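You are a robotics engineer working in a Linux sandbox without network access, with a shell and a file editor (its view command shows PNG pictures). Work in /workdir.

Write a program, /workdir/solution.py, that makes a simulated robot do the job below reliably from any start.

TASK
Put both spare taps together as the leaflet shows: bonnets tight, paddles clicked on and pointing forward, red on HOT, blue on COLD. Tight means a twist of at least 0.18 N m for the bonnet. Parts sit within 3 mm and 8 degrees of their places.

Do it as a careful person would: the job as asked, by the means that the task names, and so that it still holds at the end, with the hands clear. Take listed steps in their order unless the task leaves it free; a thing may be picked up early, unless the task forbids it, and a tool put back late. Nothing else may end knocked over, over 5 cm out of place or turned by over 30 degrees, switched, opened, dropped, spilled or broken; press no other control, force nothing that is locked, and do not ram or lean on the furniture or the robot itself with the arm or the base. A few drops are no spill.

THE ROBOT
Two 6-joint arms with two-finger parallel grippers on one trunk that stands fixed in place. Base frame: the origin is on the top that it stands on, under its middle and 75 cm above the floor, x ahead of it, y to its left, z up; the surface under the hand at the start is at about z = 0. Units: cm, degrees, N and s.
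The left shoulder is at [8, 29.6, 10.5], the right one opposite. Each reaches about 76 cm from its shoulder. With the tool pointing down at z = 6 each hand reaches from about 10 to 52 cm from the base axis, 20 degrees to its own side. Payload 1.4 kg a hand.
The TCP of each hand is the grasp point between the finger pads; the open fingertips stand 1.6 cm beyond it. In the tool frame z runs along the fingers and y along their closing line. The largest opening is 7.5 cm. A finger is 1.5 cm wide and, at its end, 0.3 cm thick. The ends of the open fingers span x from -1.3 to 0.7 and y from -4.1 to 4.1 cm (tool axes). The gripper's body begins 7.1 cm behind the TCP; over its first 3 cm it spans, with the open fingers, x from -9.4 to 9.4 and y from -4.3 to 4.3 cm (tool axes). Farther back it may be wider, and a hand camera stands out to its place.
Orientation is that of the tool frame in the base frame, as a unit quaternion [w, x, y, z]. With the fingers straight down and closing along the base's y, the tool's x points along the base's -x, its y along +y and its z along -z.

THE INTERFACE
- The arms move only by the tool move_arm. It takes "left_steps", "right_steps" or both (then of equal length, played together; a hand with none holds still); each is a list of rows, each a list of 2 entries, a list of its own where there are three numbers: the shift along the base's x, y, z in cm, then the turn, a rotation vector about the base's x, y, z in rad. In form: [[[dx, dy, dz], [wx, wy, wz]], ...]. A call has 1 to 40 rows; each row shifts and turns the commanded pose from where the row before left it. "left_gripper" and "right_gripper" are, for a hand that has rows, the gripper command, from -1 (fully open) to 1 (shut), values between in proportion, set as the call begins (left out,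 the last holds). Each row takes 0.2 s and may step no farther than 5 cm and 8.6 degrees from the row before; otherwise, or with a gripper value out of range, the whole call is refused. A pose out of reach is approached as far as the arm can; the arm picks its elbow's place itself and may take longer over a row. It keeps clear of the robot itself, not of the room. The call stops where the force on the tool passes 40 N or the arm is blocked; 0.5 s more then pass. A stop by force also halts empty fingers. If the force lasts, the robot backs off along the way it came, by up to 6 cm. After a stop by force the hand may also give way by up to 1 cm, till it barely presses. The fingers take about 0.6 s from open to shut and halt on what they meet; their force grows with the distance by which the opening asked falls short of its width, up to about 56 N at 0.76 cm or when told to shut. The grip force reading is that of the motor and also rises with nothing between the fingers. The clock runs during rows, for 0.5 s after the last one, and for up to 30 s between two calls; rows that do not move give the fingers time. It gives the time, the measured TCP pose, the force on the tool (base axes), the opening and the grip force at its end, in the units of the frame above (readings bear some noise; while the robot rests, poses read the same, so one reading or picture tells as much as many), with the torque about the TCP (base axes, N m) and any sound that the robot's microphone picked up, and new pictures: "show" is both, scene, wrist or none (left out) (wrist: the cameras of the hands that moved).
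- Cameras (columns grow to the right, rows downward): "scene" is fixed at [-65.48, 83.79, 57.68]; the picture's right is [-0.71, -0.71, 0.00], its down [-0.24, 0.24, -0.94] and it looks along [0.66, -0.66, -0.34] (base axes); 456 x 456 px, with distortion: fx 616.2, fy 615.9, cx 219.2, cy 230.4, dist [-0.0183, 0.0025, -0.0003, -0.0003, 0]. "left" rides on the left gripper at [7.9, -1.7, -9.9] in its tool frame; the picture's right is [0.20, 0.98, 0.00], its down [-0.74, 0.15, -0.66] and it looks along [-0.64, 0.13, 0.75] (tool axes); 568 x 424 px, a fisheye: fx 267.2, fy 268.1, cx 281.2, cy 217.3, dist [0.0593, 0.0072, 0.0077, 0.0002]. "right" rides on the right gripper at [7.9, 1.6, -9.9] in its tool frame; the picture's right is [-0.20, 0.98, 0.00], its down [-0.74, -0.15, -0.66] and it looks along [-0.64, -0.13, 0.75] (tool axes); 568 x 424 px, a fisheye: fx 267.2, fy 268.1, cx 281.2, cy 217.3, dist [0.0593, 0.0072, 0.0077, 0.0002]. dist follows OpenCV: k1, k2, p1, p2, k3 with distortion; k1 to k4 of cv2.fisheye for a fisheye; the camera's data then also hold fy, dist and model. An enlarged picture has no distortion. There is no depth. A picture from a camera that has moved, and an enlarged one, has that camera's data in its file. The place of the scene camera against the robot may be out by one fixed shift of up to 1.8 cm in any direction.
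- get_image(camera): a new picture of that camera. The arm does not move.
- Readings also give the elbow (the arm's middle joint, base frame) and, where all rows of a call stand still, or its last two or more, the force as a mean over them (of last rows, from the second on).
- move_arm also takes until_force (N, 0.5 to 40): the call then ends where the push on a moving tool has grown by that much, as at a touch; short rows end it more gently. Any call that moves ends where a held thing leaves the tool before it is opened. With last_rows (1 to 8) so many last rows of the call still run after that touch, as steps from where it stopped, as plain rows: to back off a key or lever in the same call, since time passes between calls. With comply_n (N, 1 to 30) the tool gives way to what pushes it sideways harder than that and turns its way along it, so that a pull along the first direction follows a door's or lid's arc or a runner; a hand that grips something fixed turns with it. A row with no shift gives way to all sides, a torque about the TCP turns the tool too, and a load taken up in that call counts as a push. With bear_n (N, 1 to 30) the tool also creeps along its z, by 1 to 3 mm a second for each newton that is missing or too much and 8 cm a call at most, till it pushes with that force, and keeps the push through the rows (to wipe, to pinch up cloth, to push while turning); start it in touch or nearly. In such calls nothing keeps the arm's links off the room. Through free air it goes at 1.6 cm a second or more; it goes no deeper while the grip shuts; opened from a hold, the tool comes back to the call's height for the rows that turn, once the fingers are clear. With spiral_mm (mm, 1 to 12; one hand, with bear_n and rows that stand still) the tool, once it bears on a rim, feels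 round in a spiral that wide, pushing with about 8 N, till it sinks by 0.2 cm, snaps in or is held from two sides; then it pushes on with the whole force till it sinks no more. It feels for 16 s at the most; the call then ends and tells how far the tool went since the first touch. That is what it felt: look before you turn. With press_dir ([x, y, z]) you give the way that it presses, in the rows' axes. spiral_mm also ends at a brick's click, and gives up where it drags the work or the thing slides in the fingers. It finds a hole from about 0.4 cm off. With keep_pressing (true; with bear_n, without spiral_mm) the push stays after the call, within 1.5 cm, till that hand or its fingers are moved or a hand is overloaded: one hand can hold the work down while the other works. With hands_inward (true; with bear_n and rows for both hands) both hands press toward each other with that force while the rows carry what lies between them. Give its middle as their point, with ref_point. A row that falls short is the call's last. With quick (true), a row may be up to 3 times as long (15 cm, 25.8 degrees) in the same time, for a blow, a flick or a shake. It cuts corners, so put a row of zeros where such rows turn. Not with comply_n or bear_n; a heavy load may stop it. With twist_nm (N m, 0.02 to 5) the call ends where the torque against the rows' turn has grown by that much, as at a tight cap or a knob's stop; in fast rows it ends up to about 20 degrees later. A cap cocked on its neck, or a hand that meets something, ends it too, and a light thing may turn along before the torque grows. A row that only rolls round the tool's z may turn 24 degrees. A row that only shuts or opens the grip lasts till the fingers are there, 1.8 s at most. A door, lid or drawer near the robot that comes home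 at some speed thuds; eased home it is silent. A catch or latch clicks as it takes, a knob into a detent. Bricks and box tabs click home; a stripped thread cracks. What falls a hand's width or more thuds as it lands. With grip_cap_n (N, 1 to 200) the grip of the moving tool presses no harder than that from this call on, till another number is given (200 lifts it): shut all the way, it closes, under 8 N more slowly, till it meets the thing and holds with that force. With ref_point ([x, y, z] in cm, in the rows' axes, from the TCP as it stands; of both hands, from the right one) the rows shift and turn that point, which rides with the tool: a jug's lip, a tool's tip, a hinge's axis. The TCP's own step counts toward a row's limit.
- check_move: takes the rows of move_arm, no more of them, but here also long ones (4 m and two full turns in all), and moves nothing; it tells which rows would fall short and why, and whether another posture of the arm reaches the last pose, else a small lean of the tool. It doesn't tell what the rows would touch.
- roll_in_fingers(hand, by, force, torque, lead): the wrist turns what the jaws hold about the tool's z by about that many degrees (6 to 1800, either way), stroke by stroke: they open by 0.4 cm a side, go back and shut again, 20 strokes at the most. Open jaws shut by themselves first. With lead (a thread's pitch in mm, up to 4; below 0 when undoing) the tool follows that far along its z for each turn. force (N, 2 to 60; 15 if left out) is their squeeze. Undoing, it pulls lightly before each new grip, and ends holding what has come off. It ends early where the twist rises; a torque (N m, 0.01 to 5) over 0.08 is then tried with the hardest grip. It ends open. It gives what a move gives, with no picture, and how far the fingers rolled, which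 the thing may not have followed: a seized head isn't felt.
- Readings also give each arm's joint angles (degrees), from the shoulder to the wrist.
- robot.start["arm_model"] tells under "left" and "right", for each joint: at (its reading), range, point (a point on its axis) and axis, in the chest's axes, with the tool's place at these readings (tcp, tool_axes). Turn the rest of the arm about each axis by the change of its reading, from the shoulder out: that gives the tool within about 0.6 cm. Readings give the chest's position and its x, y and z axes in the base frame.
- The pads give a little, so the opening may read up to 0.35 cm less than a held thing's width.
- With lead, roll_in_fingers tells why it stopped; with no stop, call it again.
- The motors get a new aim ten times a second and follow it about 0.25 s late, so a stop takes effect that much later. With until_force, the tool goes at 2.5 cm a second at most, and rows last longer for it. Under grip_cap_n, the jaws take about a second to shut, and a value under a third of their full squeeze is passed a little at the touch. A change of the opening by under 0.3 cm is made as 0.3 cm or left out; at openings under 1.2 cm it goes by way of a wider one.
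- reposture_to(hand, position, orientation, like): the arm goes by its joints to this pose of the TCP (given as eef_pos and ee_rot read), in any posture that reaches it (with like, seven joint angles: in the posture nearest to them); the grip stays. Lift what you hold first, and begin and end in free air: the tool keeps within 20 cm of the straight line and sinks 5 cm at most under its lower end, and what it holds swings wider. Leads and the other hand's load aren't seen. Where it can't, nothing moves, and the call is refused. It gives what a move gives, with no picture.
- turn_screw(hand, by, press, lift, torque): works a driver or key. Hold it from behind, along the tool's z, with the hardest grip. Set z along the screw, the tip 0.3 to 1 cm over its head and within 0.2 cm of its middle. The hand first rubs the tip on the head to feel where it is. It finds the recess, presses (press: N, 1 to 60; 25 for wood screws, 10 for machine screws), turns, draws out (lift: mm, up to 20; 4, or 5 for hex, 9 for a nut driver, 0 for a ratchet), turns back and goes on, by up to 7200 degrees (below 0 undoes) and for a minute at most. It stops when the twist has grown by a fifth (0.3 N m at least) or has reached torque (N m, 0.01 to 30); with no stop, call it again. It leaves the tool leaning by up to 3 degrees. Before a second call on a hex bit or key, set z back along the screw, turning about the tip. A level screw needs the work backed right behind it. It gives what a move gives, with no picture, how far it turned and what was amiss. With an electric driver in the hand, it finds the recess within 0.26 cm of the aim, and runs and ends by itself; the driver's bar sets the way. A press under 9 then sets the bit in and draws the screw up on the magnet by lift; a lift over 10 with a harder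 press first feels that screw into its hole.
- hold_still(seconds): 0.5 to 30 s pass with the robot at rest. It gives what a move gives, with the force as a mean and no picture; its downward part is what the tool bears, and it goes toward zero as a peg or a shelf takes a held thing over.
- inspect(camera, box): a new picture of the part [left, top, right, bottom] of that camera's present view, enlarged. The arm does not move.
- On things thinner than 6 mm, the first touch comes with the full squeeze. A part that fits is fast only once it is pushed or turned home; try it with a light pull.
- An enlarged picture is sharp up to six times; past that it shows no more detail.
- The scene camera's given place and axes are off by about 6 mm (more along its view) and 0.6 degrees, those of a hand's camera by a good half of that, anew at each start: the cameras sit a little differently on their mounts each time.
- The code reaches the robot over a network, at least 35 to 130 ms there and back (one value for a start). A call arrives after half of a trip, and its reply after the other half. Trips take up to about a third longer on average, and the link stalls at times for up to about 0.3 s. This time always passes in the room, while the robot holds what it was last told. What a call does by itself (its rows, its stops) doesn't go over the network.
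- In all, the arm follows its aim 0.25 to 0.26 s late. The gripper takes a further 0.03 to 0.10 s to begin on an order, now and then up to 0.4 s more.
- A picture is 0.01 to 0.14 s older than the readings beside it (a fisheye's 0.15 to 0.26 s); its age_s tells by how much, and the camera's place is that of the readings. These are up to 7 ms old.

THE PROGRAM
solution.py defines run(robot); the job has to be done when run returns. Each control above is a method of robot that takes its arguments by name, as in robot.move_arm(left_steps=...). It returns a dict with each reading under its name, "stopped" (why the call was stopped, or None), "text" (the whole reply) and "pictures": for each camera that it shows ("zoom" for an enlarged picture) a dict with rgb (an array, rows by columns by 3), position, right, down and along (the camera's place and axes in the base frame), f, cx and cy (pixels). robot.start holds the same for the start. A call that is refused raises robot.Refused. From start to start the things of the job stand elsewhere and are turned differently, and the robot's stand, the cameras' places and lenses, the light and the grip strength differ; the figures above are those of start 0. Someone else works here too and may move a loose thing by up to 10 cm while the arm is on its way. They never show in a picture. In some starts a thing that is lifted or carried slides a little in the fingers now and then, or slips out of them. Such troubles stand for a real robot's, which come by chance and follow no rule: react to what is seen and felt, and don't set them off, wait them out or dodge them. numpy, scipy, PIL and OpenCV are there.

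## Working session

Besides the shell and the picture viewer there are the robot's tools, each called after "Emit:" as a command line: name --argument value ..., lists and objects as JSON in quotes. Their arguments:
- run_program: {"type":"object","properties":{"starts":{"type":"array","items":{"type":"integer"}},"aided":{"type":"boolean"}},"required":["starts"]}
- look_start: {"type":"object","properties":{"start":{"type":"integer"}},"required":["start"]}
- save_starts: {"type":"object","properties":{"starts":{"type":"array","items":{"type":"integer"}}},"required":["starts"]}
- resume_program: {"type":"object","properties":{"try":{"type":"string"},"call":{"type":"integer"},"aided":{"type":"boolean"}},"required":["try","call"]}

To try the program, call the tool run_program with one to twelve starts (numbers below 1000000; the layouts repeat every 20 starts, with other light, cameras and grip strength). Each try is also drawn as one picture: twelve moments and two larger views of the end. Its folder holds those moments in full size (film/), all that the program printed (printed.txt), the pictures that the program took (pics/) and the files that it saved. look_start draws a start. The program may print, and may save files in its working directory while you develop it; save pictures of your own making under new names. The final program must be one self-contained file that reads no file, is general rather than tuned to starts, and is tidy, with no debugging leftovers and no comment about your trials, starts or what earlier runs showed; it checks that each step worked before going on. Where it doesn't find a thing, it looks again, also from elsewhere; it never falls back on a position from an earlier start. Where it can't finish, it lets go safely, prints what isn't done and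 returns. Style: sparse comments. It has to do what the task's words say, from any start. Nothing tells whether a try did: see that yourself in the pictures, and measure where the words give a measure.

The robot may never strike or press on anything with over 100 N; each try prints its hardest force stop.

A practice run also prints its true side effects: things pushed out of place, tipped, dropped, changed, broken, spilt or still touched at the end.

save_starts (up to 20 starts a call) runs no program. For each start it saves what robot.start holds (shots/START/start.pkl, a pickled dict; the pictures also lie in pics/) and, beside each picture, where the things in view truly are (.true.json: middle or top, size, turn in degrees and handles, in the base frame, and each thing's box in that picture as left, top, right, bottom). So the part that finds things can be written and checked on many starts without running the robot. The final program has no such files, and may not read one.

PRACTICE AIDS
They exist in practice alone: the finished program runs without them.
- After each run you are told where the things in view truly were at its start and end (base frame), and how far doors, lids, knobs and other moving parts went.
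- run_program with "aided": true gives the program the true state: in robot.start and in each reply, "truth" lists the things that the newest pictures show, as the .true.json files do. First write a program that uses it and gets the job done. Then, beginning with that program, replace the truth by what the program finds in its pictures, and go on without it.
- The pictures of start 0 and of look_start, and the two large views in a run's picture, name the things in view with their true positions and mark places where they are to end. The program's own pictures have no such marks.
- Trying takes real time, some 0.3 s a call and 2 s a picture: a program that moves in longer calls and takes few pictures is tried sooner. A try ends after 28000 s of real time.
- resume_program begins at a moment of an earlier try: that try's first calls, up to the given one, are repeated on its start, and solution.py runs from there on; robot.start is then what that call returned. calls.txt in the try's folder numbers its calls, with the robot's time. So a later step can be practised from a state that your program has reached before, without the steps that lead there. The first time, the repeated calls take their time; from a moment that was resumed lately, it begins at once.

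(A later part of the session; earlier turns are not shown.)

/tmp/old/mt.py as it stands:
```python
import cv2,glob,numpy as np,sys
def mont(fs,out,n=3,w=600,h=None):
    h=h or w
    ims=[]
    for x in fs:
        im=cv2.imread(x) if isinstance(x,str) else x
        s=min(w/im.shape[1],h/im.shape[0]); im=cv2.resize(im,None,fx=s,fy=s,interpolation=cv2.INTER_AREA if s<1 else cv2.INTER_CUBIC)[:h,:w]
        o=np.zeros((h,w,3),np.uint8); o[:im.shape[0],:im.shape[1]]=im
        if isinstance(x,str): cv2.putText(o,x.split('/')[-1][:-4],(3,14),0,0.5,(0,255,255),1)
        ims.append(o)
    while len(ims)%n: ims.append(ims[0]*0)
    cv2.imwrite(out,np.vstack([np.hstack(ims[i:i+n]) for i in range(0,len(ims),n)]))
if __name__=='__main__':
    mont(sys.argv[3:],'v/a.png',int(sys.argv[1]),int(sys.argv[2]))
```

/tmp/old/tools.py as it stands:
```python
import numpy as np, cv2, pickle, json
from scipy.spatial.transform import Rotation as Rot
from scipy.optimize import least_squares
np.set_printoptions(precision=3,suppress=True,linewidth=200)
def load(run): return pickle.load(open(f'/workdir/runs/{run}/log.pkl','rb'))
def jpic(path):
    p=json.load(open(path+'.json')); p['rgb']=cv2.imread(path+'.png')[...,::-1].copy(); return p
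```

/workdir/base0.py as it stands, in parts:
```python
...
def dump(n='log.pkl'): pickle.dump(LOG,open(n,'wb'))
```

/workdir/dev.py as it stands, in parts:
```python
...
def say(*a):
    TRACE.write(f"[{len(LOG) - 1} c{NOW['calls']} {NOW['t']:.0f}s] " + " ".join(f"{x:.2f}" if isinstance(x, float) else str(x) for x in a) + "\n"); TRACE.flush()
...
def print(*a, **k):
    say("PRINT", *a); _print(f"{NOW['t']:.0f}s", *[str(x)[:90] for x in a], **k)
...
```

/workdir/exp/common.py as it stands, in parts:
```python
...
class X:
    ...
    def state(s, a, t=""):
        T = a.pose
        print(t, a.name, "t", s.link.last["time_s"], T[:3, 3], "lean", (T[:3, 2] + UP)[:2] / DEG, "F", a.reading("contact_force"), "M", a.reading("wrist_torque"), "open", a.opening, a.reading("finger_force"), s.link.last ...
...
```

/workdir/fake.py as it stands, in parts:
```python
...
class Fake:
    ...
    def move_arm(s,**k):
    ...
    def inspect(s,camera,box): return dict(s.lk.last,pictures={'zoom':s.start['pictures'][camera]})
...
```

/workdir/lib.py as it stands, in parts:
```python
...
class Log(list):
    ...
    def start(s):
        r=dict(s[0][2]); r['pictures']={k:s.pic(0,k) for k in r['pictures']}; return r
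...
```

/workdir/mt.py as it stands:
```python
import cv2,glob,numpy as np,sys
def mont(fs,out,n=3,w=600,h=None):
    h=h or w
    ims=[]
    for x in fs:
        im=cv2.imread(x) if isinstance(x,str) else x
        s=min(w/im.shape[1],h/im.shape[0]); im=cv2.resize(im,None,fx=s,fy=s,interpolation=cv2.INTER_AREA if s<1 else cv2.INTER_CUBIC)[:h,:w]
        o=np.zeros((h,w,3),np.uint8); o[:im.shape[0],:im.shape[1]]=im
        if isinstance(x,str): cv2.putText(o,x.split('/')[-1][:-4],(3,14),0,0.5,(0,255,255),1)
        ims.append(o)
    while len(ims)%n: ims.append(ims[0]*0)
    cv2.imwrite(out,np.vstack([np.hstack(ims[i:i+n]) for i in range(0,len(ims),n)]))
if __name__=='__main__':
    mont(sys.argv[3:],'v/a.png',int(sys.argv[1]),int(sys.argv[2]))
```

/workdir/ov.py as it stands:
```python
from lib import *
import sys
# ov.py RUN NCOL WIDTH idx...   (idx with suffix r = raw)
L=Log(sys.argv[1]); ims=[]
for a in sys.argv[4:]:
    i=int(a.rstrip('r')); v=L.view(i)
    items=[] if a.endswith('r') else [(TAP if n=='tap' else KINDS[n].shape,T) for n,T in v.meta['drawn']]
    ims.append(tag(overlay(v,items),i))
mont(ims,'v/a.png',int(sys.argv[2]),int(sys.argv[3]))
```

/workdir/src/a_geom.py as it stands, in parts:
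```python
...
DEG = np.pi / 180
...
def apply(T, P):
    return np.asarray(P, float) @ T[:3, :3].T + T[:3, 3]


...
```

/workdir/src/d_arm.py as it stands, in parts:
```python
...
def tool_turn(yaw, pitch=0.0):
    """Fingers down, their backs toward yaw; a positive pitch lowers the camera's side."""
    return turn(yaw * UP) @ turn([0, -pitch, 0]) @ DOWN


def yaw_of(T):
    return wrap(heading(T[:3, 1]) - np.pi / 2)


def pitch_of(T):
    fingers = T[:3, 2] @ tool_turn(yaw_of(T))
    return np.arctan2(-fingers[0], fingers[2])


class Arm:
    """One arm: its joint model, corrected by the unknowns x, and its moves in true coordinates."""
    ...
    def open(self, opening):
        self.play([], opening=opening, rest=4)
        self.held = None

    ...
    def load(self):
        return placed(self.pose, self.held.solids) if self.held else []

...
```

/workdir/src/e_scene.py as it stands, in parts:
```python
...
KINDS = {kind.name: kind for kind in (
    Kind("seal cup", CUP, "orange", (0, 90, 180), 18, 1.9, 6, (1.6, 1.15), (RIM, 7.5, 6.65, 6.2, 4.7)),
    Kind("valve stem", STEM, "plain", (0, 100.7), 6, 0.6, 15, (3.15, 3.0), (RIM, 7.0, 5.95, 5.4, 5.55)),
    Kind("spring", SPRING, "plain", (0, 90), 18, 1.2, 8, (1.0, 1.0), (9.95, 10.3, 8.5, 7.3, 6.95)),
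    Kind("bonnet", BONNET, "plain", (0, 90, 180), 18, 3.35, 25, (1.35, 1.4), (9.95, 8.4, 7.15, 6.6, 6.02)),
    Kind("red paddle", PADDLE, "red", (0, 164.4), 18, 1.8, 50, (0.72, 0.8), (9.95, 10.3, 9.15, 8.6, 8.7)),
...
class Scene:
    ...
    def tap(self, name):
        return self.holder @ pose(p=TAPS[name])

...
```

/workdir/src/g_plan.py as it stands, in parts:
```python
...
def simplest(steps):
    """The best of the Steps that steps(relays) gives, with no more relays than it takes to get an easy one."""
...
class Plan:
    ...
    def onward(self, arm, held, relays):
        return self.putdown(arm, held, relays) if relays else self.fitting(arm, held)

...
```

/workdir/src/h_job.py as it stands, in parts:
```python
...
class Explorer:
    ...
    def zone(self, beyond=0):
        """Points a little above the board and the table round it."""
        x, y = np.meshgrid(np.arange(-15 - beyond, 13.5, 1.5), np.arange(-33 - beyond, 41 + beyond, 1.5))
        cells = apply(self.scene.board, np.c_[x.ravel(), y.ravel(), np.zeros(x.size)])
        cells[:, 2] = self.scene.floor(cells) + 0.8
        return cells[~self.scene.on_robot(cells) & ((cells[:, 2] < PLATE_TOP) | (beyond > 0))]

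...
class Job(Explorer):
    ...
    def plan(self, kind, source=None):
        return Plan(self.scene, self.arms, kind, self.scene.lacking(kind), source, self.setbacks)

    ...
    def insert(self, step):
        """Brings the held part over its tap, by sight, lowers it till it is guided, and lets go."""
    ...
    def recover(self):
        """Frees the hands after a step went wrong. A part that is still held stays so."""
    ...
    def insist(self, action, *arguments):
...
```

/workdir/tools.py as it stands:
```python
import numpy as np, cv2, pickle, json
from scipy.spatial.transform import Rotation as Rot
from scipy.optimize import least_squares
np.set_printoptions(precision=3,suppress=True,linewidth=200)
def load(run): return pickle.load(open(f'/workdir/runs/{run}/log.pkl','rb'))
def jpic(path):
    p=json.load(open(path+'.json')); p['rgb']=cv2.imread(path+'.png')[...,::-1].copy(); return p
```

```bash
cd /workdir; for s in "340 not.where" "344 not.where" "345 not.where" "346 not.where"; do set -- $s; echo "== $1"; grep -B5 -A9 "$2" runs/032_start$1/trace.txt | grep -v " map " | cut -c1-170; done
```

```text
== 340
[405 c405 717s] ==== insist fit ['bonnet']
[405 c405 717s]  choose right cost 1.2 G [ 29.86 -13.28   3.08] yaw 35 pitch -0  bonnet [ 29.86 -13.28   1.9 ] lean 0 yaw -0 sc 0.79
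[409 c409 728s]   board 409 right True 0.94 189 moved mm/deg [ 0.38 -1.08 -0.66] [-0.06 -0.12  0.17]
[410 c410 728s]   sight 410 bonnet 0.89
[411 c411 728s]   relocate 411 None None
[411 c411 728s] PRINT the bonnet is not where it was; trying again
[411 c411 728s]  recover
[412 c412 731s]  search bonnet
[412 c412 731s]  choose right cost 1.8 G [ 24.41 -12.44   3.03] yaw 13 pitch 15  bonnet [ 24.58 -12.4    1.85] lean 0 yaw 0 sc 0.89
[414 c414 734s]   board 414 right True 0.92 167 moved mm/deg [-0.22 -0.4  -0.09] [ 0.    0.15 -0.14]
[415 c415 734s]   sight 415 bonnet 0.89
[415 c415 734s]   relocate 415 bonnet [ 24.58 -12.39   1.84] lean 0 yaw 0 sc 0.89 [ 0.03  0.05 -0.09]
[416 c416 734s]   relocate 416 bonnet [ 24.61 -12.39   1.82] lean 0 yaw -0 sc 0.86 [ 0.31  0.07 -0.18]
[416 c416 734s]  choose right cost 1.7 G [ 24.62 -12.38   3.  ] yaw 28 pitch -0  bonnet [ 24.61 -12.39   1.82] lean 0 yaw -0 sc 0.89
[418 c418 740s]   board 418 right True 0.92 222 moved mm/deg [-0.03  0.13  0.06] [-0.02 -0.06 -0.2 ]
== 344
[284 c284 452s] ==== insist fit ['bonnet']
[284 c284 452s]  choose right cost 0.0 G [ 29.97 -22.7    3.03] yaw 17 pitch -0  bonnet [ 29.97 -22.7    1.85] lean 0 yaw -0 sc 0.87
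[286 c286 458s]   board 286 right True 0.96 140 moved mm/deg [-0.56 -0.47 -0.3 ] [-0.15 -0.06  0.09]
[287 c287 458s]   sight 287 
[288 c288 458s]   relocate 288 None None
[288 c288 458s] PRINT the bonnet is not where it was; trying again
[288 c288 458s]  recover
[289 c289 462s]  search bonnet
[289 c289 462s]  choose right cost 0.3 G [ 27.18 -30.61   2.99] yaw -17 pitch -0  bonnet [ 27.18 -30.6    1.81] lean 0 yaw 0 sc 0.90
[291 c291 466s]   board 291 right True 0.96 102 moved mm/deg [-0.22  0.26  0.55] [-0.32  0.11 -0.1 ]
[292 c292 466s]   sight 292 red paddle 0.87; bonnet 0.89
[292 c292 466s]   relocate 292 red paddle [ 32.13 -31.71   1.31] lean 1 yaw 95 sc 0.87 [-0.08 -0.18  0.26]
[292 c292 466s]   relocate 292 bonnet [ 27.14 -30.56   1.86] lean 0 yaw 0 sc 0.89 [-0.42  0.43  0.49]
[293 c293 466s]   relocate 293 bonnet [ 27.16 -30.56   1.85] lean 0 yaw 0 sc 0.85 [ 0.22  0.01 -0.05]
[293 c293 466s]  choose right cost 0.3 G [ 27.16 -30.56   3.04] yaw -17 pitch -0  bonnet [ 27.16 -30.56   1.85] lean 0 yaw 0 sc 0.89
== 345
[399 c399 726s]   lower left 0.22 z 2.37 F [0.1, -0.3, 0.0]
[401 c401 729s]  choose right cost 1.8 G [18.37 -9.13  2.37] yaw 90 pitch 0  blue paddle [ 18.37 -11.18   1.33] lean 0 yaw -90 sc 1.00
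[404 c404 744s]   board 404 right True 0.88 107 moved mm/deg [ 1.5  -0.34  1.48] [-0.04  0.28 -0.05]
[405 c405 744s]   sight 405 
[406 c406 744s]   relocate 406 None None
[406 c406 744s] PRINT the blue paddle is not where it was; trying again
[406 c406 744s]  recover
[407 c407 747s]  search blue paddle
[411 c411 759s]   board 411 left True 0.87 207 moved mm/deg [ 0.05 -0.74  1.38] [-0.33  0.17  0.11]
[412 c412 759s]   sight 412 blue paddle 0.70
[412 c412 759s]  choose right cost 5.3 G [19.65 -1.9   2.33] yaw 90 pitch 15  blue paddle [19.66 -3.78  1.28] lean 0 yaw -90 sc 0.70
[416 c416 778s]   board 416 right True 0.89 165 moved mm/deg [ 0.83 -0.84  0.38] [ 0.3   0.26 -0.26]
[417 c417 778s]   sight 417 blue paddle 0.91
[417 c417 778s]   relocate 417 blue paddle [19.58 -3.78  1.27] lean 0 yaw -90 sc 0.91 [-0.77 -0.03 -0.12]
== 346
[50 c50 86s] ==== insist fit ['seal cup']
[50 c50 86s]  choose right cost 0.0 G [18.16 -8.72  3.19] yaw 60 pitch -0  seal cup [18.16 -8.72  1.44] lean 0 yaw 0 sc 0.76
[52 c52 99s]   board 52 right True 0.93 192 moved mm/deg [ 0.13 -1.19  1.48] [ 0.35  0.36 -0.1 ]
[53 c53 99s]   sight 53 
[54 c54 99s]   relocate 54 None None
[54 c54 99s] PRINT the seal cup is not where it was; trying again
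[54 c54 99s]  recover
[55 c55 102s]  search seal cup
[59 c59 111s]   board 59 left True 0.90 110 moved mm/deg [0.08 0.9  1.53] [-0.38  0.31 -0.15]
[60 c60 111s]   sight 60 seal cup 0.82; seal cup 0.75
```

```bash
cd /workdir; cat t84.py; grep -B14 -A3 "did not go" runs/032_start327/trace.txt | grep -v board | cut -c1-175 | head -64
```

```text
from lib import *
import sys
import re
np.set_printoptions(precision=2,suppress=True,linewidth=200)
rows=[]
for d in sorted(glob.glob('/workdir/runs/0[23]?_*')):
    if d[-12:-9]<'021': continue
    try: L=Log(d)
    except Exception as e: continue
    vs=L.views()
    for a,b in zip(vs,vs[1:]):
        m,n=L[a][2]['view'],L[b][2]['view']
        if not(m['held'] and m['held'][0]==sys.argv[1] and n['held']): continue
        dm=dict(m['drawn']); dn=dict(n['drawn']); k=sys.argv[1]
        if 'tap' not in dm or 'tap' in dn or k not in dm or k not in dn: continue
        if not any('until_force' in L[i][1] for i in range(a,b) if L[i][0]=='move_arm'): continue
        tap=dm['tap']; R=tool_turn(yaw_of(m['tool']))
        o1=(dm[k][:3,3]-tap[:3,3])@R*10
        pred=n['tool']@n['held'][1]
        o2=(pred[:3,3]-tap[:3,3])@R*10
        o3=(dn[k][:3,3]-tap[:3,3])@R*10
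        tilt=rotvec(dn[k][:3,:3]@pred[:3,:3].T)@R/DEG
        ok=-o3[2]<KINDS[k].guided*10 and (not dn or angle(dn[k][:3,2],UP)<9*DEG)
        rows.append((d[-12:],a,b,o1,o2,o3,tilt,ok,m['opening'],n['opening']))
pickle.dump(rows,open('/tmp/rows.pkl','wb'))
A=np.array([np.r_[r[3][:2],r[4][:2],r[5],r[6][:2],r[7],r[8],r[9]] for r in rows])
print(len(A),'ok',A[:,9].mean())
print('o1x o1y o2x o2y o3x o3y z tiltx tilty ok open open')
for sel,t in ((A[:,9]==1,'ok'),(A[:,9]==0,'fail')): print(t,A[sel].mean(0),'\n  sd',A[sel].std(0))
for r,a in sorted(zip(rows,A),key=lambda p:p[1][2]):
    if not r[7]: print(r[0],r[1],a)
for lo,hi in ((-9,-.8),(-.8,-.4),(-.4,0),(0,.4),(.4,.8),(.8,9)):
    s=(A[:,2]>lo)&(A[:,2]<=hi); t=(A[:,3]>lo)&(A[:,3]<=hi); u=(A[:,0]>lo)&(A[:,0]<=hi); print(lo,hi,'x',s.sum(),A[s,9].mean().round(2),A[s,8].mean().round(1),' y',t.sum(),A[t,9].mean().round(2),' x1',u.sum(),A[u,9].mean().round(2))
[73 c73 125s]   held 73 True 0.74 open 1.57 mid [ 0.02 -0.01  1.52] moved [ 0.05 -0.05 -0.12] [ 0.11 -0.11 -0.04]
[73 c73 125s]   tap 73 HOT moved [ 0.69  0.08 -0.1 ] part [-1.41  1.05 95.03] lean [-0.39  1.06]
[76 c76 128s]   held 76 True 0.74 open 1.57 mid [ 0.01 -0.01  1.53] moved [-0.01  0.04  0.05] [-0.06  0.12 -0.15]
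[76 c76 128s]   tap 76 HOT moved [-0.18 -0.82  0.59] part [ 0.46  0.97 73.35] lean [ 0.08 -0.06]
[78 c78 130s]   held 78 True 0.71 open 1.57 mid [ 0.02 -0.01  1.52] moved [ 0.04  0.02 -0.08] [-0.   -0.03 -0.03]
[78 c78 130s]   tap 78 HOT moved [-0.98 -0.19  0.02] part [ 0.98  0.24 74.3 ] lean [0.   0.12]
[80 c80 131s]   held 80 True 0.72 open 1.57 mid [ 0.01 -0.01  1.53] moved [-0.04 -0.02  0.11] [ 0.03 -0.01 -0.07]
[80 c80 131s]   tap 80 HOT moved [-0.15  0.34  0.13] part [ 0.14 -0.93 74.58] lean [-0.02  0.04]
[82 c82 133s]   held 82 True 0.72 open 1.57 mid [ 0.01 -0.01  1.53] moved [-0.02 -0.03  0.06] [-0.03  0.03  0.03]
[82 c82 133s]   tap 82 HOT moved [0.44 0.31 0.01] part [ 0.09 -0.87 74.66] lean [0.02 0.1 ]
[84 c84 135s]   stop/heard: stopped in row 2 (left hand): the force on the tool changed by as much None
[85 c85 137s]   stop/heard: stopped in row 1 (left hand): the force on the tool changed by as much None
[85 c85 137s]   lower left 0.37 z 9.22 F [-0.2, -0.2, -0.5]
[86 c86 137s]   held 86 True 0.72 open 1.57 mid [ 0.04 -0.01  1.43] moved [ 0.32  0.05 -1.  ] [-0.27 11.63  0.24]
[86 c86 137s] PRINT the seal cup did not go onto the HOT tap; trying again
[86 c86 137s]  recover
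[88 c88 142s]  insert left cost 2.0 G [28.52  6.73  8.62] yaw -47 pitch 8 HOT
[91 c91 144s]   held 91 True 0.75 open 1.57 mid [ 0.05 -0.01  1.42] moved [ 0.06 -0.01 -0.09] [ 0.03  0.02 -0.16]
[91 c91 144s]   tap 91 HOT moved [0.47 0.27 0.09] part [-3.31  2.65 90.05] lean [ 0.56 -1.07]
[94 c94 147s]   held 94 True 0.76 open 1.57 mid [ 0.06 -0.01  1.42] moved [ 0.07 -0.   -0.09] [-0.02  0.03 -0.03]
[94 c94 147s]   tap 94 HOT moved [-0.07  0.35 -0.28] part [-0.25  0.28 76.14] lean [-0.07  0.19]
[96 c96 148s]   held 96 True 0.75 open 1.57 mid [ 0.06 -0.01  1.41] moved [ 0.  0. -0.] [-0.05  0.03 -0.04]
[96 c96 148s]   tap 96 HOT moved [-0.41 -0.3  -0.28] part [-0.51  1.09 74.65] lean [ 0.08 -0.06]
[97 c97 150s]   stop/heard: stopped in row 2 (left hand): the force on the tool changed by as much None
[98 c98 151s]   stop/heard: stopped in row 1 (left hand): the force on the tool changed by as much None
[98 c98 151s]   lower left 0.20 z 9.10 F [0.6, -1.8, 1.1]
[99 c99 151s]   held 99 True 0.72 open 1.57 mid [ 0.05 -0.    1.41] moved [-0.08  0.04 -0.05] [-0.45  5.36 -0.49]
[99 c99 151s] PRINT the seal cup did not go onto the HOT tap; trying again
[99 c99 151s]  recover
[101 c101 156s]  insert left cost 2.2 G [28.44  6.82  8.58] yaw -47 pitch 14 HOT
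[104 c104 157s]   held 104 True 0.73 open 1.57 mid [ 0.06 -0.01  1.4 ] moved [ 0.16 -0.07 -0.11] [ 0.01  0.18 -0.14]
[104 c104 157s]   tap 104 HOT moved [ 0.44  0.27 -0.01] part [-1.    0.08 91.25] lean [ 0.37 -0.54]
[108 c108 161s]   held 108 True 0.72 open 1.57 mid [ 0.08 -0.01  1.38] moved [ 0.14 -0.01 -0.22] [-0.03  0.01 -0.11]
[108 c108 161s]   tap 108 HOT moved [-0.57 -0.26 -0.45] part [ 1.39 -1.24 75.65] lean [-0.08  0.08]
[110 c110 163s]   held 110 True 0.70 open 1.57 mid [ 0.08 -0.01  1.37] moved [ 0.01  0.01 -0.02] [-0.03 -0.01 -0.05]
[110 c110 163s]   tap 110 HOT moved [ 0.06  0.14 -0.29] part [ 1.12 -0.95 75.41] lean [-0.1   0.08]
[112 c112 164s]   held 112 True 0.75 open 1.57 mid [ 0.08 -0.01  1.37] moved [ 0.03  0.01 -0.09] [-0.03 -0.02 -0.13]
[112 c112 164s]   tap 112 HOT moved [ 0.11  0.09 -0.31] part [ 0.09  0.12 75.12] lean [-0.01  0.06]
[113 c113 166s]   stop/heard: stopped in row 2 (left hand): the force on the tool changed by as much None
[113 c113 166s]   lower left 0.16 z 9.10 F [0.2, -0.2, 0.8]
[114 c114 166s]   held 114 True 0.73 open 1.57 mid [ 0.07 -0.01  1.39] moved [-0.18  0.02  0.25] [ 0.03 -0.03  0.06]
[114 c114 166s] PRINT the seal cup did not go onto the HOT tap; trying again
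[114 c114 166s]  recover
[116 c116 169s]  put_down left cost 2.0 G [36.73 14.63  2.87] yaw -31 pitch 14 
--
[158 c158 235s]   held 158 True 0.72 open 1.45 mid [-0.   -0.01  1.65] moved [ 0.1  -0.06 -0.96] [-0.58  0.2   1.32]
[159 c159 237s]  insert left cost 0.1 G [28.64  6.62  8.85] yaw -45 pitch 0 HOT
[162 c162 240s]   held 162 True 0.74 open 1.45 mid [ 0.   -0.01  1.64] moved [ 0.03 -0.05 -0.09] [ 0.19 -0.16  0.06]
[162 c162 240s]   tap 162 HOT moved [ 0.68  0.12 -0.07] part [-0.57  2.22 89.15] lean [ 0.45 -0.53]
[166 c166 244s]   held 166 True 0.75 open 1.45 mid [ 0.   -0.01  1.64] moved [ 0.01  0.03 -0.01] [0.01 0.08 0.08]
[166 c166 244s]   tap 166 HOT moved [ 0.16  0.46 -0.52] part [ 0.42 -1.36 76.07] lean [0.13 0.23]
[168 c168 246s]   held 168 True 0.76 open 1.45 mid [-0.   -0.01  1.66] moved [-0.08 -0.02  0.19] [0.02 0.02 0.03]
[168 c168 246s]   tap 168 HOT moved [-0.23 -0.46 -0.66] part [-0.59  0.18 75.05] lean [ 0.33 -0.22]
[169 c169 248s]   stop/heard: stopped in row 2 (left hand): the force on the tool changed by as much None
[170 c170 249s]   stop/heard: stopped in row 1 (left hand): the force on the tool changed by as much None
[171 c171 250s]   stop/heard: stopped in row 1 (left hand): the force on the tool changed by as much None
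[171 c171 250s]   lower left 0.46 z 9.28 F [-1.1, 1.0, -0.3]
[172 c172 250s]   held 172 True 0.74 open 1.45 mid [ 0.15 -0.02  1.51] moved [ 1.49 -0.07 -1.49] [-0.11  8.66 -0.83]
[172 c172 250s] PRINT the seal cup did not go onto the HOT tap; trying again
[172 c172 250s]  recover
[174 c174 254s]  insert left cost 1.6 G [28.59  6.68  8.72] yaw -46 pitch 9 HOT
```

```bash
cd /workdir; timeout 550 python3 t84.py "seal cup" | cut -c1-150 | (head -7; echo ...; tail -7); python3 - <<'EOF'
import pickle, numpy as np
np.set_printoptions(precision=2,suppress=True,linewidth=200)
rows=pickle.load(open('/tmp/rows.pkl','rb'))
A=np.array([np.r_[r[3][:2],r[4][:2],r[5],r[6][:2],r[7],r[8],r[9]] for r in rows])
for lo,hi in ((1.2,1.42),(1.42,1.5),(1.5,1.56),(1.56,1.62),(1.62,1.7),(1.7,2)):
    s=(A[:,10]>lo)&(A[:,10]<=hi); print(lo,hi,s.sum(),A[s,9].mean().round(2))
f=A[A[:,9]==0]; print('fail tilt y',np.sort(f[:,8]).round(0))
print('fail z',np.sort(f[:,6]).round(0))
print('ok tilt y',np.sort(A[A[:,9]==1][:,8]).round(0))
EOF
```

```text
...
1.2 1.42 0 nan
1.42 1.5 0 nan
1.5 1.56 0 nan
1.56 1.62 0 nan
1.62 1.7 0 nan
1.7 2 0 nan
fail tilt y [-1. -0. -0. -0. -0. -0.  0.  0.  0.  0.  0.  0.  0.  0.]
fail z [-84. -84. -84. -84. -83. -83. -83. -82. -82. -82. -82. -81. -79. -78.]
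ok tilt y [-1. -1. -1. -1. -0. -0. -0. -0. -0. -0. -0. -0. -0. -0. -0. -0. -0. -0. -0. -0. -0. -0. -0. -0. -0. -0. -0. -0. -0. -0. -0. -0. -0. -0. -0. -0. -0. -0. -0. -0. -0. -0. -0. -0. -0. -0. -0. -0. -0.
 -0. -0. -0. -0. -0. -0. -0. -0. -0. -0. -0. -0. -0.  0.  0.  0.  0.  0.  0.  0.  0.  0.  0.  0.  1.]Traceback (most recent call last):
  File "/workdir/t84.py", line 10, in <module>
    vs=L.views()
  File "/workdir/lib.py", line 26, in views
    def views(s): return [i for i,e in enumerate(s) if 'view' in e[2]]
                                                                 ~^^^
TypeError: 'int' object is not subscriptable
<stdin>:6: RuntimeWarning: Mean of empty slice.
numpy/_core/_methods.py:144: RuntimeWarning: invalid value encountered in scalar divide
  ret = ret.dtype.type(ret / rcount)
```

```bash
cd /workdir; sed -i 's/    try: L=Log(d)$/    try: L=Log(d); L.views()/' t84.py; timeout 550 python3 t84.py "seal cup" > /tmp/o84.txt; head -7 /tmp/o84.txt; tail -6 /tmp/o84.txt; python3 - <<'EOF'
import pickle, numpy as np
np.set_printoptions(precision=2,suppress=True,linewidth=200)
rows=pickle.load(open('/tmp/rows.pkl','rb'))
A=np.array([np.r_[r[3][:2],r[4][:2],r[5],r[6][:2],r[7],r[8],r[9]] for r in rows])
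for lo,hi in ((1.2,1.42),(1.42,1.5),(1.5,1.56),(1.56,1.62),(1.62,1.7),(1.7,2)):
    s=(A[:,10]>lo)&(A[:,10]<=hi); print(lo,hi,s.sum(),A[s,9].mean().round(2))
f=A[A[:,9]==0]; print('fail tilt y',np.sort(f[:,8]).round(0))
print('fail z',np.sort(f[:,6]).round(0))
print('ok tilt y',np.sort(A[A[:,9]==1][:,8]).round(0))
EOF
```

```text
190 ok 0.5421052631578948
o1x o1y o2x o2y o3x o3y z tiltx tilty ok open open
ok [  0.22  -0.03   0.1   -0.02   0.69  -0.01 -64.26   0.07   1.33   1.     1.52   1.52] 
  sd [0.52 0.41 0.53 0.45 0.83 0.45 1.36 0.21 2.97 0.   0.06 0.06]
fail [  0.08  -0.04   0.04   0.04   1.06   0.05 -67.92  -0.02   4.32   0.     1.53   1.52] 
  sd [0.73 0.43 0.69 0.52 1.55 0.55 1.13 0.61 6.37 0.   0.06 0.07]
031_start311 130 [ -0.01   0.29  -1.43  -0.06   0.02   0.09 -66.77  -0.45   6.16   0.     1.56   1.56]
-9 -0.8 x 15 0.4 7.3  y 11 0.45  x1 11 0.27
-0.8 -0.4 x 20 0.4 5.8  y 25 0.64  x1 23 0.3
-0.4 0 x 51 0.57 2.6  y 60 0.53  x1 42 0.5
0 0.4 x 54 0.63 1.5  y 54 0.61  x1 55 0.69
0.4 0.8 x 28 0.61 2.3  y 29 0.48  x1 30 0.67
0.8 9 x 22 0.41 0.3  y 11 0.27  x1 29 0.48
1.2 1.42 17 0.71
1.42 1.5 47 0.53
1.5 1.56 61 0.62
1.56 1.62 61 0.43
1.62 1.7 4 0.5
1.7 2 0 nan
fail tilt y [-13.  -5.  -5.  -5.  -4.  -3.  -1.  -0.  -0.  -0.  -0.  -0.  -0.  -0.  -0.  -0.  -0.  -0.  -0.  -0.  -0.  -0.  -0.  -0.   0.   0.   0.   0.   0.   0.   0.   0.   0.   0.   0.   1.   1.   1.   1.
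   1.   2.   2.   3.   3.   4.   4.   4.   4.   5.   5.   5.   5.   5.   5.   5.   5.   6.   6.   6.   6.   6.   6.   7.   7.   8.   8.   9.   9.   9.  10.  10.  10.  11.  11.  11.  12.  12.  13.
  13.  13.  13.  14.  14.  16.  18.  19.  32.]
fail z [-71. -71. -70. -70. -70. -70. -70. -69. -69. -69. -69. -69. -69. -69. -69. -69. -69. -69. -69. -69. -69. -69. -69. -68. -68. -68. -68. -68. -68. -68. -68. -68. -68. -68. -68. -68. -68. -68. -68.
 -68. -68. -68. -68. -68. -68. -68. -68. -68. -68. -68. -68. -68. -68. -68. -68. -68. -68. -68. -68. -67. -67. -67. -67. -67. -67. -67. -67. -67. -67. -67. -67. -67. -67. -67. -67. -67. -67. -67.
 -67. -67. -67. -67. -67. -66. -65. -65. -65.]
ok tilt y [-9. -5. -5. -3. -2. -2. -1. -1. -0. -0. -0. -0. -0. -0. -0. -0. -0. -0. -0. -0. -0. -0. -0. -0. -0.  0.  0.  0.  0.  0.  0.  0.  0.  0.  0.  0.  0.  0.  0.  0.  0.  0.  0.  0.  0.  0.  0.  1.  1.
  1.  1.  1.  1.  1.  1.  1.  1.  1.  1.  1.  1.  1.  1.  1.  1.  1.  1.  1.  1.  1.  1.  1.  1.  1.  1.  1.  1.  1.  1.  1.  1.  2.  2.  2.  5.  5.  6.  6.  6.  6.  6.  7.  7.  7.  7.  7.  7.  7.
  7.  8.  8.  8.  9.]<stdin>:6: RuntimeWarning: Mean of empty slice.
numpy/_core/_methods.py:144: RuntimeWarning: invalid value encountered in scalar divide
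  ret = ret.dtype.type(ret / rcount)
```

```bash
cd /workdir; grep -h "^03[12]" /tmp/o84.txt | cut -c1-120; cat exp/f2.py; cat build.py
```

```text
031_start311 130 [ -0.01   0.29  -1.43  -0.06   0.02   0.09 -66.77  -0.45   6.16   0.     1.56   1.56]
032_start349 107 [ -0.12  -0.22  -1.31  -0.5    1.52  -0.44 -65.14  -0.32  12.68   0.     1.58   1.58]
032_start311 73 [  0.84   0.38  -1.04   0.9    0.71   0.66 -64.7    0.67   9.66   0.     1.56   1.56]
031_start319 90 [  0.87   0.04  -0.87  -0.24   2.3   -0.12 -68.59  -0.21  13.73   0.     1.52   1.52]
031_start313 67 [  0.82  -0.29  -0.83   0.09   1.3    0.03 -66.51   0.06  10.68   0.     1.57   1.57]
031_start304 98 [  1.71   0.76  -0.78   0.53   0.86   0.52 -65.11  -1.08  12.77   0.     1.6    1.32]
031_start311 142 [  1.19  -0.26  -0.72   0.27   1.06   0.33 -68.    -0.1    6.39   0.     1.56   1.56]
031_start316 73 [ -0.13   0.31  -0.55   0.45   2.46   0.5  -67.06  -0.38  13.74   0.     1.61   1.61]
032_start340 161 [ -0.23   0.14  -0.45   0.11   2.75   0.27 -68.56  -0.37  10.83   0.     1.43   1.46]
031_start311 98 [ -0.36  -0.29  -0.41   0.07  -0.22   0.06 -68.72   0.16   0.49   0.     1.54   1.54]
031_start316 85 [  1.64   0.23  -0.34  -0.47   0.93  -0.38 -66.76  -0.08   4.93   0.     1.61   1.61]
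032_start343 117 [  0.18   0.13  -0.27  -0.11   1.48  -0.09 -68.33   0.24   7.05   0.     1.59   1.59]
032_start327 168 [  0.54  -0.29  -0.25   0.04   2.75  -0.01 -68.45  -0.12   8.66   0.     1.45   1.45]
032_start343 79 [  1.44   0.21  -0.1   -0.14   2.25   0.16 -68.51  -0.8    6.56   0.     1.57   1.57]
032_start327 96 [  1.14   0.39  -0.02  -0.2    0.85  -0.11 -67.34  -0.34   5.36   0.     1.57   1.57]
032_start349 72 [  0.32  -0.06  -0.02   0.91   3.4    0.94 -68.4    0.04  16.05   0.     1.62   1.49]
031_start319 100 [  0.75  -0.37  -0.     1.51   0.38   1.52 -66.52   0.1    0.4    0.     1.52   1.52]
031_start313 110 [  1.54  -0.23   0.05   0.07   1.55   0.46 -66.79  -1.91   8.17   0.     1.48   1.48]
031_start319 112 [ -0.19  -0.33   0.07  -1.02  -0.23  -1.15 -68.03   0.64  -2.97   0.     1.52   1.52]
031_start311 71 [  0.6    0.32   0.11  -0.56   5.23  -1.07 -69.07   3.3   18.91   0.     1.56   1.54]
032_start346 95 [  1.03  -0.04   0.33  -1.08   0.64  -1.15 -67.27   0.27   1.68   0.     1.6    1.58]
031_start311 185 [  0.24   0.5    0.36   0.38  -3.59   0.48 -69.92  -0.13 -13.05   0.     1.44   1.44]
032_start327 112 [  0.03   0.15   0.39  -0.16   0.15  -0.14 -67.63   0.02  -0.03   0.     1.57   1.57]
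032_start346 83 [ -0.04  -0.56   0.51   0.69   4.56   0.82 -68.71  -0.67  18.27   0.     1.6    1.6 ]
032_start341 104 [  0.16  -0.2    0.51   0.13   3.27   0.06 -68.76   0.21  11.96   0.     1.56   1.56]
032_start327 82 [ -0.69  -0.54   0.55   0.73   2.83   0.8  -68.1   -0.2   11.63   0.     1.57   1.57]
032_start346 108 [ -0.8   -0.32   0.66  -0.86   0.26  -0.95 -68.38  -0.01  -0.06   0.     1.6    1.6 ]
032_start343 67 [  0.96  -0.04   0.74   0.04  -0.62   0.02 -67.2    0.05  -5.37   0.     1.57   1.57]
032_start340 102 [ -0.93  -0.05   0.95   0.05   0.8    0.15 -68.13  -0.13   0.82   0.     1.6    1.6 ]
032_start340 70 [  2.3    0.1    0.95   0.37   3.48   0.46 -69.67  -0.35  13.11   0.     1.62   1.6 ]
031_start313 123 [  1.05  -0.15   1.01  -0.85   0.94  -0.9  -67.5    0.02  -0.06   0.     1.48   1.48]
031_start311 85 [  0.76  -0.38   1.02  -0.33   0.7   -0.39 -68.32  -0.02  -0.05   0.     1.54   1.54]
032_start340 87 [  1.57  -0.02   2.26  -1.13   1.85  -1.06 -68.92  -0.12  -0.12   0.     1.6    1.6 ]
def run(robot):
    job = resume(robot, "/workdir/runs/025_start270/ck324.pkl"); job.link.last.update({k: v for k, v in robot.start.items() if k != "pictures"})
    NOW["calls"] = 340
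    job.scene.things = [t for t in job.scene.things if t.kind.name != "bonnet"]
    job.lost = job.arms[0].pose[:3, 3]; job.arms[0].shut = False
    job.assemble(); job.insist(job.leave); print(job.undone())
import sys,glob
s=''.join(open(f).read() for f in sorted(glob.glob('/workdir/src/[a-z]_*.py')))
if len(sys.argv)>1:
    s+=open('/workdir/dev.py').read()
    if sys.argv[1]!='dev': s+='\n'+open(sys.argv[1]).read()
    s+='\n_run = run\ndef run(robot): dev_run(_run, robot)\n'
compile(s,'solution.py','exec'); open('/workdir/solution.py','w').write(s); print(s.count('\n'),'lines')
```

```bash
cd /workdir; python3 - <<'EOF'
import pickle, numpy as np
np.set_printoptions(precision=1,suppress=True,linewidth=200)
for r in pickle.load(open('/tmp/rows.pkl','rb')):
    if not r[7] and r[0].startswith('032'): print(r[0],r[2],r[5],r[6][:2])
EOF
cat > solution.py <<'EOF'
def run(robot):
    hand = 'left' if robot.start['left_opening'] < 1.8 else 'right'
    robot.move_arm(**{hand + '_steps': [[[0, 0, 0], [0, 0, 0]]] * 5, hand + '_gripper': 0.2})
    robot.move_arm(**{hand + '_steps': [[[0, 0, 0.8], [0, 0, 0]]] * 3})
    r = robot.inspect(camera=hand, box=[220, 150, 340, 270])
    for t in r.get('truth') or []:
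        if 'cup' in str(t): print(str(t)[:200])
EOF
```

```text
032_start311 76 [  0.7   0.7 -64.7] [0.7 9.7]
032_start327 86 [  2.8   0.8 -68.1] [-0.2 11.6]
032_start327 99 [  0.8  -0.1 -67.3] [-0.3  5.4]
032_start327 114 [  0.2  -0.1 -67.6] [ 0. -0.]
032_start327 172 [  2.8  -0.  -68.5] [-0.1  8.7]
032_start340 74 [  3.5   0.5 -69.7] [-0.3 13.1]
032_start340 89 [  1.8  -1.1 -68.9] [-0.1 -0.1]
032_start340 104 [  0.8   0.1 -68.1] [-0.1  0.8]
032_start340 164 [  2.8   0.3 -68.6] [-0.4 10.8]
032_start341 107 [  3.3   0.1 -68.8] [ 0.2 12. ]
032_start343 70 [ -0.6   0.  -67.2] [ 0.  -5.4]
032_start343 82 [  2.3   0.2 -68.5] [-0.8  6.6]
032_start343 120 [  1.5  -0.1 -68.3] [0.2 7.1]
032_start346 87 [  4.6   0.8 -68.7] [-0.7 18.3]
032_start346 97 [  0.6  -1.2 -67.3] [0.3 1.7]
032_start346 110 [  0.3  -0.9 -68.4] [-0.  -0.1]
032_start349 75 [  3.4   0.9 -68.4] [ 0.  16.1]
032_start349 110 [  1.5  -0.4 -65.1] [-0.3 12.7]
```

Emit:
resume_program --try "032_start327" --call 86 --aided true

```text
start 327: the program ran to its end; ended at 140 s after 3 calls; force stops 0; side effects: none; picture: runs/033_start327/film.png
truly, at the start (base frame, cm): seal cup middle [16.6, 7.6, 1.5], turned -140.0 degrees; valve stem middle [33.3, 35.6, 2.2], turned 48.0 degrees; spring middle [16.9, 36.9, 0.7], turned 124.0 degrees; seal cup middle [22.9, -13.9, 1.5], turned -124.0 degrees; valve stem middle [19.4, -23.2, 2.7], turned -22.0 degrees; spring middle [16.6, 2.5, 1.2], turned -59.0 degrees; bonnet middle [28.7, 16.9, 1.8], turned -113.0 degrees; red paddle middle [30.9, -18.6, 1.3], turned 107.0 degrees; bonnet middle [30.0, -13.0, 1.8], turned -90.0 degrees; blue paddle middle [27.1, 25.0, 1.3], turned 176.0 degrees; blue cold water paddle middle [45.0, 34.8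, 20.0], turned to -0.0 degrees (shut 0.0, open 20.0); leaflet middle [57.3, -18.9, 13.3], turned -91.0 degrees; tap holder middle [28.5, 2.0, 3.8], turned -90.0 degrees; tap kit board middle [28.5, 2.0, 0.7], turned -90.0 degrees; drip tray grille middle [48.2, 40.2, 2.8], turned -92.0 degrees; red hot water paddle middle [45.4, 45.1, 20.0], turned to -0.0 degrees (shut 0.0, open 20.0)
truly, at the end (base frame, cm): seal cup middle [28.4, 6.9, 7.4], turned -124.0 degrees; valve stem middle [33.3, 35.6, 2.2], turned 48.0 degrees; spring middle [16.9, 36.9, 0.7], turned 124.0 degrees; seal cup middle [22.9, -13.9, 1.5], turned -124.0 degrees; valve stem middle [19.4, -23.2, 2.7], turned -21.0 degrees; spring middle [16.6, 2.5, 1.2], turned -59.0 degrees; bonnet middle [28.7, 16.9, 1.8], turned -113.0 degrees; red paddle middle [30.9, -18.6, 1.3], turned 107.0 degrees; bonnet middle [30.0, -13.0, 1.8], turned -90.0 degrees; blue paddle middle [27.1, 25.0, 1.3], turned 176.0 degrees; tap holder middle [28.5, 2.0, 3.8], turned -90.0 degrees; tap kit board middle [28.5, 2.0, 0.7], turned -90.0 degrees; dispenser plug middle [37.0, -62.5, 18.0], turned 180.0 degrees; grey and yellow cloth middle [57.3, 12.3, 1.1], its own corners [[49.1, 19.0, 0.3], [44.2, 19.5, 0.3], [55.0, 22.8, 0.3], [48.2, 15.5, 0.8]], 32% lying open; blue cold water paddle middle [45.0, 34.8, 20.0], turned to -0.0 degrees (shut 0.0, open 20.0); leaflet middle [57.3, -18.9, 13.3], turned -91.0 degrees
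truly, parts that move: blue cold water paddle turns from 0 (shut) to 20 (open) degrees: -0 at the start, -0 to -0 on the way, -0 at the end; red hot water paddle turns from 0 (shut) to 20 (open) degrees: -0 at the start, -0 to -0 on the way, -0 at the end
{'name': 'seal cup', 'centre': [28.4, 6.9, 7.4], 'size': [1.9, 1.9, 2.0], 'yaw': -124.0, 'tilt': 33, 'foot_top_z': [6.0, 8.9]}
{'name': 'seal cup', 'centre': [22.9, -13.9, 1.5], 'size': [1.9, 1.9, 2.0], 'yaw': -124.0, 'tilt': 0, 'foot_top_z': [0.5, 2.5]}
```

```bash
cd /workdir; timeout 100 python3 ov.py 032_start327 3 520 82r 82 86r 168r 168 172r
```

```text
(no output)
```

View /workdir/v/a.png

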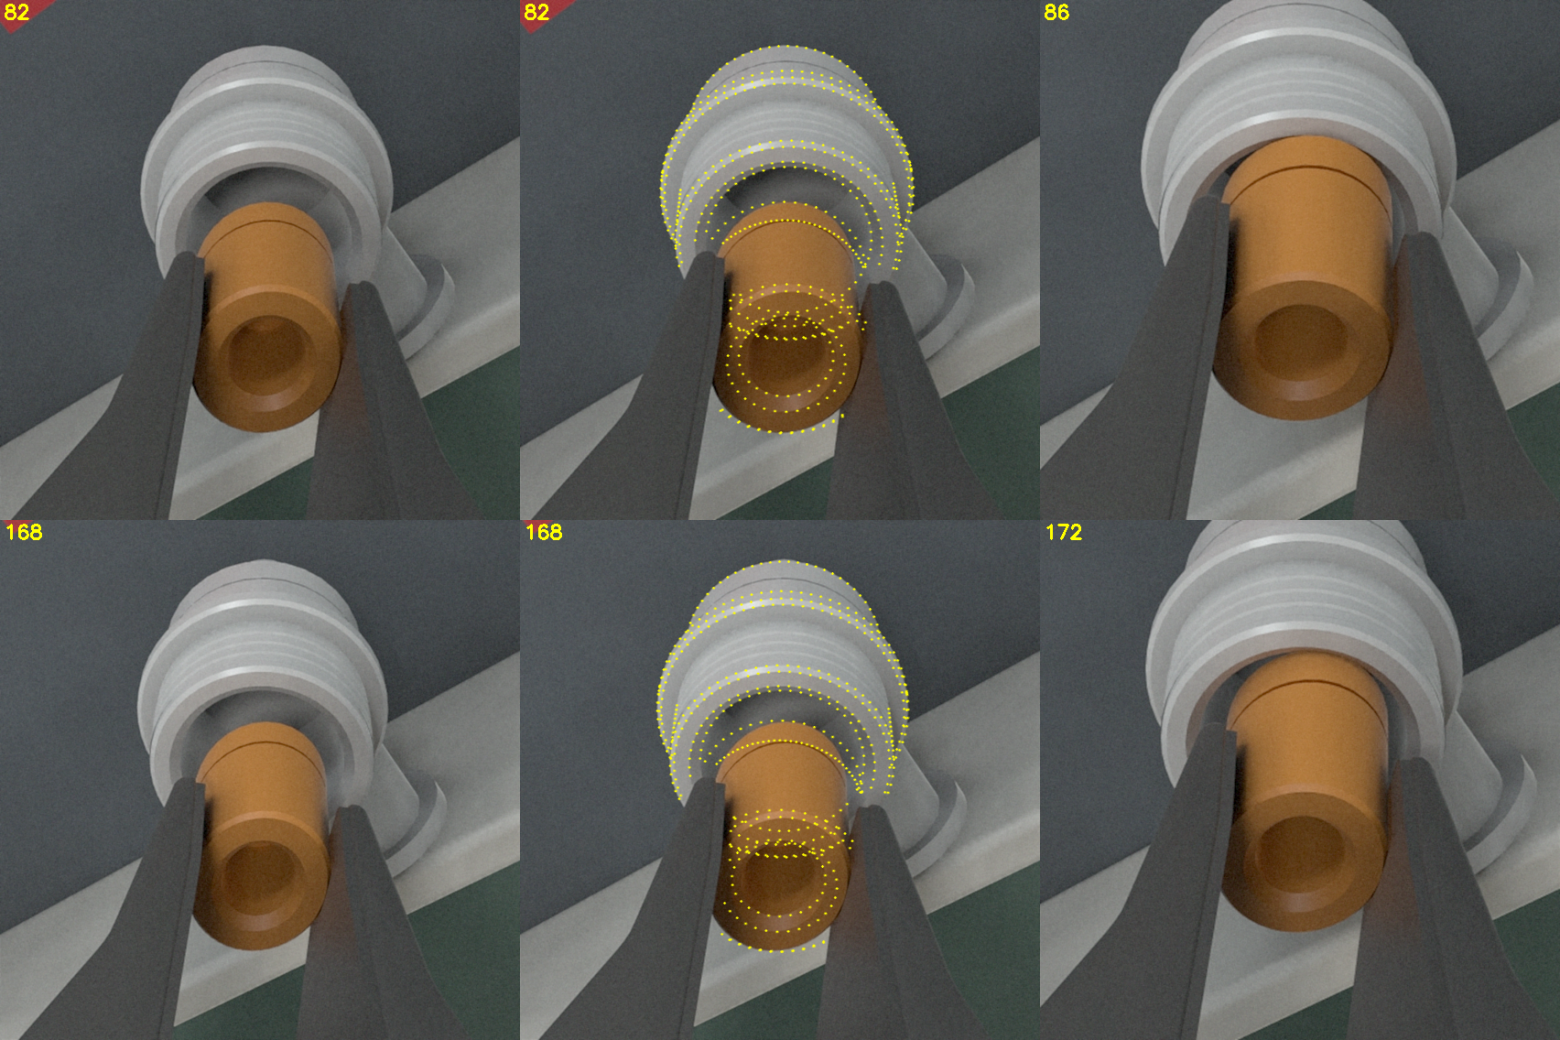

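```bash
cd /workdir; cat > t89.py <<'EOF'
from lib import *
np.set_printoptions(precision=2,suppress=True,linewidth=200)
rows=pickle.load(open('/tmp/rows.pkl','rb')); out=[]; L=None
def cups(e):
    t=e[2].get('truth') or []
    if isinstance(t,dict): t=sum((v['things'] if isinstance(v,dict) else v for v in t.values()),[])
    return [x for x in t if x['name']=='seal cup' and x['centre'][2]>6.5]
for r in rows:
    if L is None or not L.dir.endswith(r[0]): L=Log(r[0])
    a,b=r[1:3]; m=L[a][2]['view']; dm=dict(m['drawn']); c=cups(L[a])
    if not c: continue
    c=c[0]; R=tool_turn(yaw_of(m['tool'])); tap=dm['tap']
    ty=min([2,-8,-13,-23,12,7,-3,-18,-28,17],key=lambda y:abs(y-c['centre'][1]))
    true=(np.array(c['centre'])-[28.275,ty,0])
    mid=apply(dm['seal cup'],KINDS['seal cup'].middle)-tap[:3,3]
    cb=cups(L[b]); 
    out.append(np.r_[(true@R*10)[:2],(mid@R*10)[:2],(true[2]-mid[2])*10,c.get('tilt',0),r[7],r[6][1],r[8],(r[4]-r[3])[:2], pitch_of(m['tool'])/DEG, m['arm']=='left'])
A=np.array(out); pickle.dump(A,open('/tmp/A.pkl','wb'))
print(len(A)); print('true x y, seen x y, dz, true tilt, ok, tilt after, open, drift x y')
print(A.mean(0)); print(A.std(0)); print('err',(A[:,:2]-A[:,2:4]).mean(0),(A[:,:2]-A[:,2:4]).std(0))
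for name,v in (('true x',A[:,0]),('true x+drift',A[:,0]+A[:,9]),('true y',A[:,1])):
    print(name)
    for lo,hi in ((-9,-1),(-1,-.5),(-.5,0),(0,.5),(.5,1),(1,1.5),(1.5,9)):
        s=(v>lo)&(v<=hi); print('  ',lo,hi,s.sum(),A[s,6].mean().round(2) if s.any() else '', A[s,7].mean().round(1) if s.any() else '')
print('tilt',np.bincount(A[:,5].astype(int)),[A[A[:,5]==k,6].mean().round(2) for k in range(4)])
EOF
timeout 550 python3 t89.py
```

```text
190
true x y, seen x y, dz, true tilt, ok, tilt after, open, drift x y
[-0.01 -0.11  0.16 -0.03 -0.15  0.16  0.54  2.7   1.53 -0.08  0.04  2.03  0.25]
[0.7  0.53 0.62 0.41 0.44 0.44 0.5  5.06 0.07 0.85 0.66 5.23 0.43]
err [-0.17 -0.08] [0.41 0.32]
true x
   -9 -1 10 0.6 1.6
   -1 -0.5 26 0.42 4.1
   -0.5 0 95 0.56 2.3
   0 0.5 15 0.53 2.0
   0.5 1 24 0.79 1.7
   1 1.5 16 0.31 4.1
   1.5 9 4 0.25 8.6
true x+drift
   -9 -1 16 0.31 7.5
   -1 -0.5 47 0.62 2.6
   -0.5 0 42 0.64 2.9
   0 0.5 48 0.52 1.7
   0.5 1 30 0.57 1.3
   1 1.5 5 0.0 5.4
   1.5 9 2 0.0 0.3
true y
   -9 -1 6 0.33 4.4
   -1 -0.5 31 0.65 2.3
   -0.5 0 91 0.55 3.0
   0 0.5 36 0.36 2.0
   0.5 1 25 0.68 2.9
   1 1.5 0  
   1.5 9 1 1.0 0.9
tilt [163  26   0   0   1] [np.float64(0.56), np.float64(0.38), np.float64(nan), np.float64(nan)]/workdir/t89.py:25: RuntimeWarning: Mean of empty slice.
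  print('tilt',np.bincount(A[:,5].astype(int)),[A[A[:,5]==k,6].mean().round(2) for k in range(4)])
numpy/_core/_methods.py:144: RuntimeWarning: invalid value encountered in scalar divide
  ret = ret.dtype.type(ret / rcount)
```

```bash
cd /workdir; cat > exp/cup.py <<'EOF'
class Done(Exception): pass
def run(robot):
    job = Job(robot); job.insist(job.calibrate); job.insist(job.survey, job.zone(), 8)
    K = KINDS["seal cup"]; Arm.grips = lambda self, kind: 0.5 < self.opening < kind.gape - 0.5
    real_open = Arm.open; state = {"in": False}
    def opening(self, o):
        if state["in"]: raise Done()
        real_open(self, o)
    Arm.open = opening
    k0 = int(abs(robot.start["left_eef_pos"][0]) * 100) % 6; out = []
    for n in range(12):
        K.force, K.aim = (6, 10, 15)[(n + k0) % 3], (7.5, 7.25)[(n + k0) % 2]
        try:
            job.insist(job.take, K)
            arm = next(a for a in job.arms if a.held); plan = job.plan(K)
            step = simplest(lambda relays: [plan.onward(arm, arm.held, relays if relays < 3 else -1)])
            if step.tap:
                state["in"] = True; o = arm.opening
                try: job.insert(step)
                except Done: res = "ok"
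                except Trouble as t: res = "miss" if "did not go" in str(t) else "other"
                state["in"] = False
                say("TRIAL", K.force, K.aim, res, o); out.append(res[0])
            job.lost = None; job.recover()
            if arm.held: job.insist(job.set_aside, arm)
        except Trouble as t:
            state["in"] = False; say("EXP", t); break
    print("".join(out))
EOF
python3 build.py exp/cup.py
```

```text
2283 lines
```

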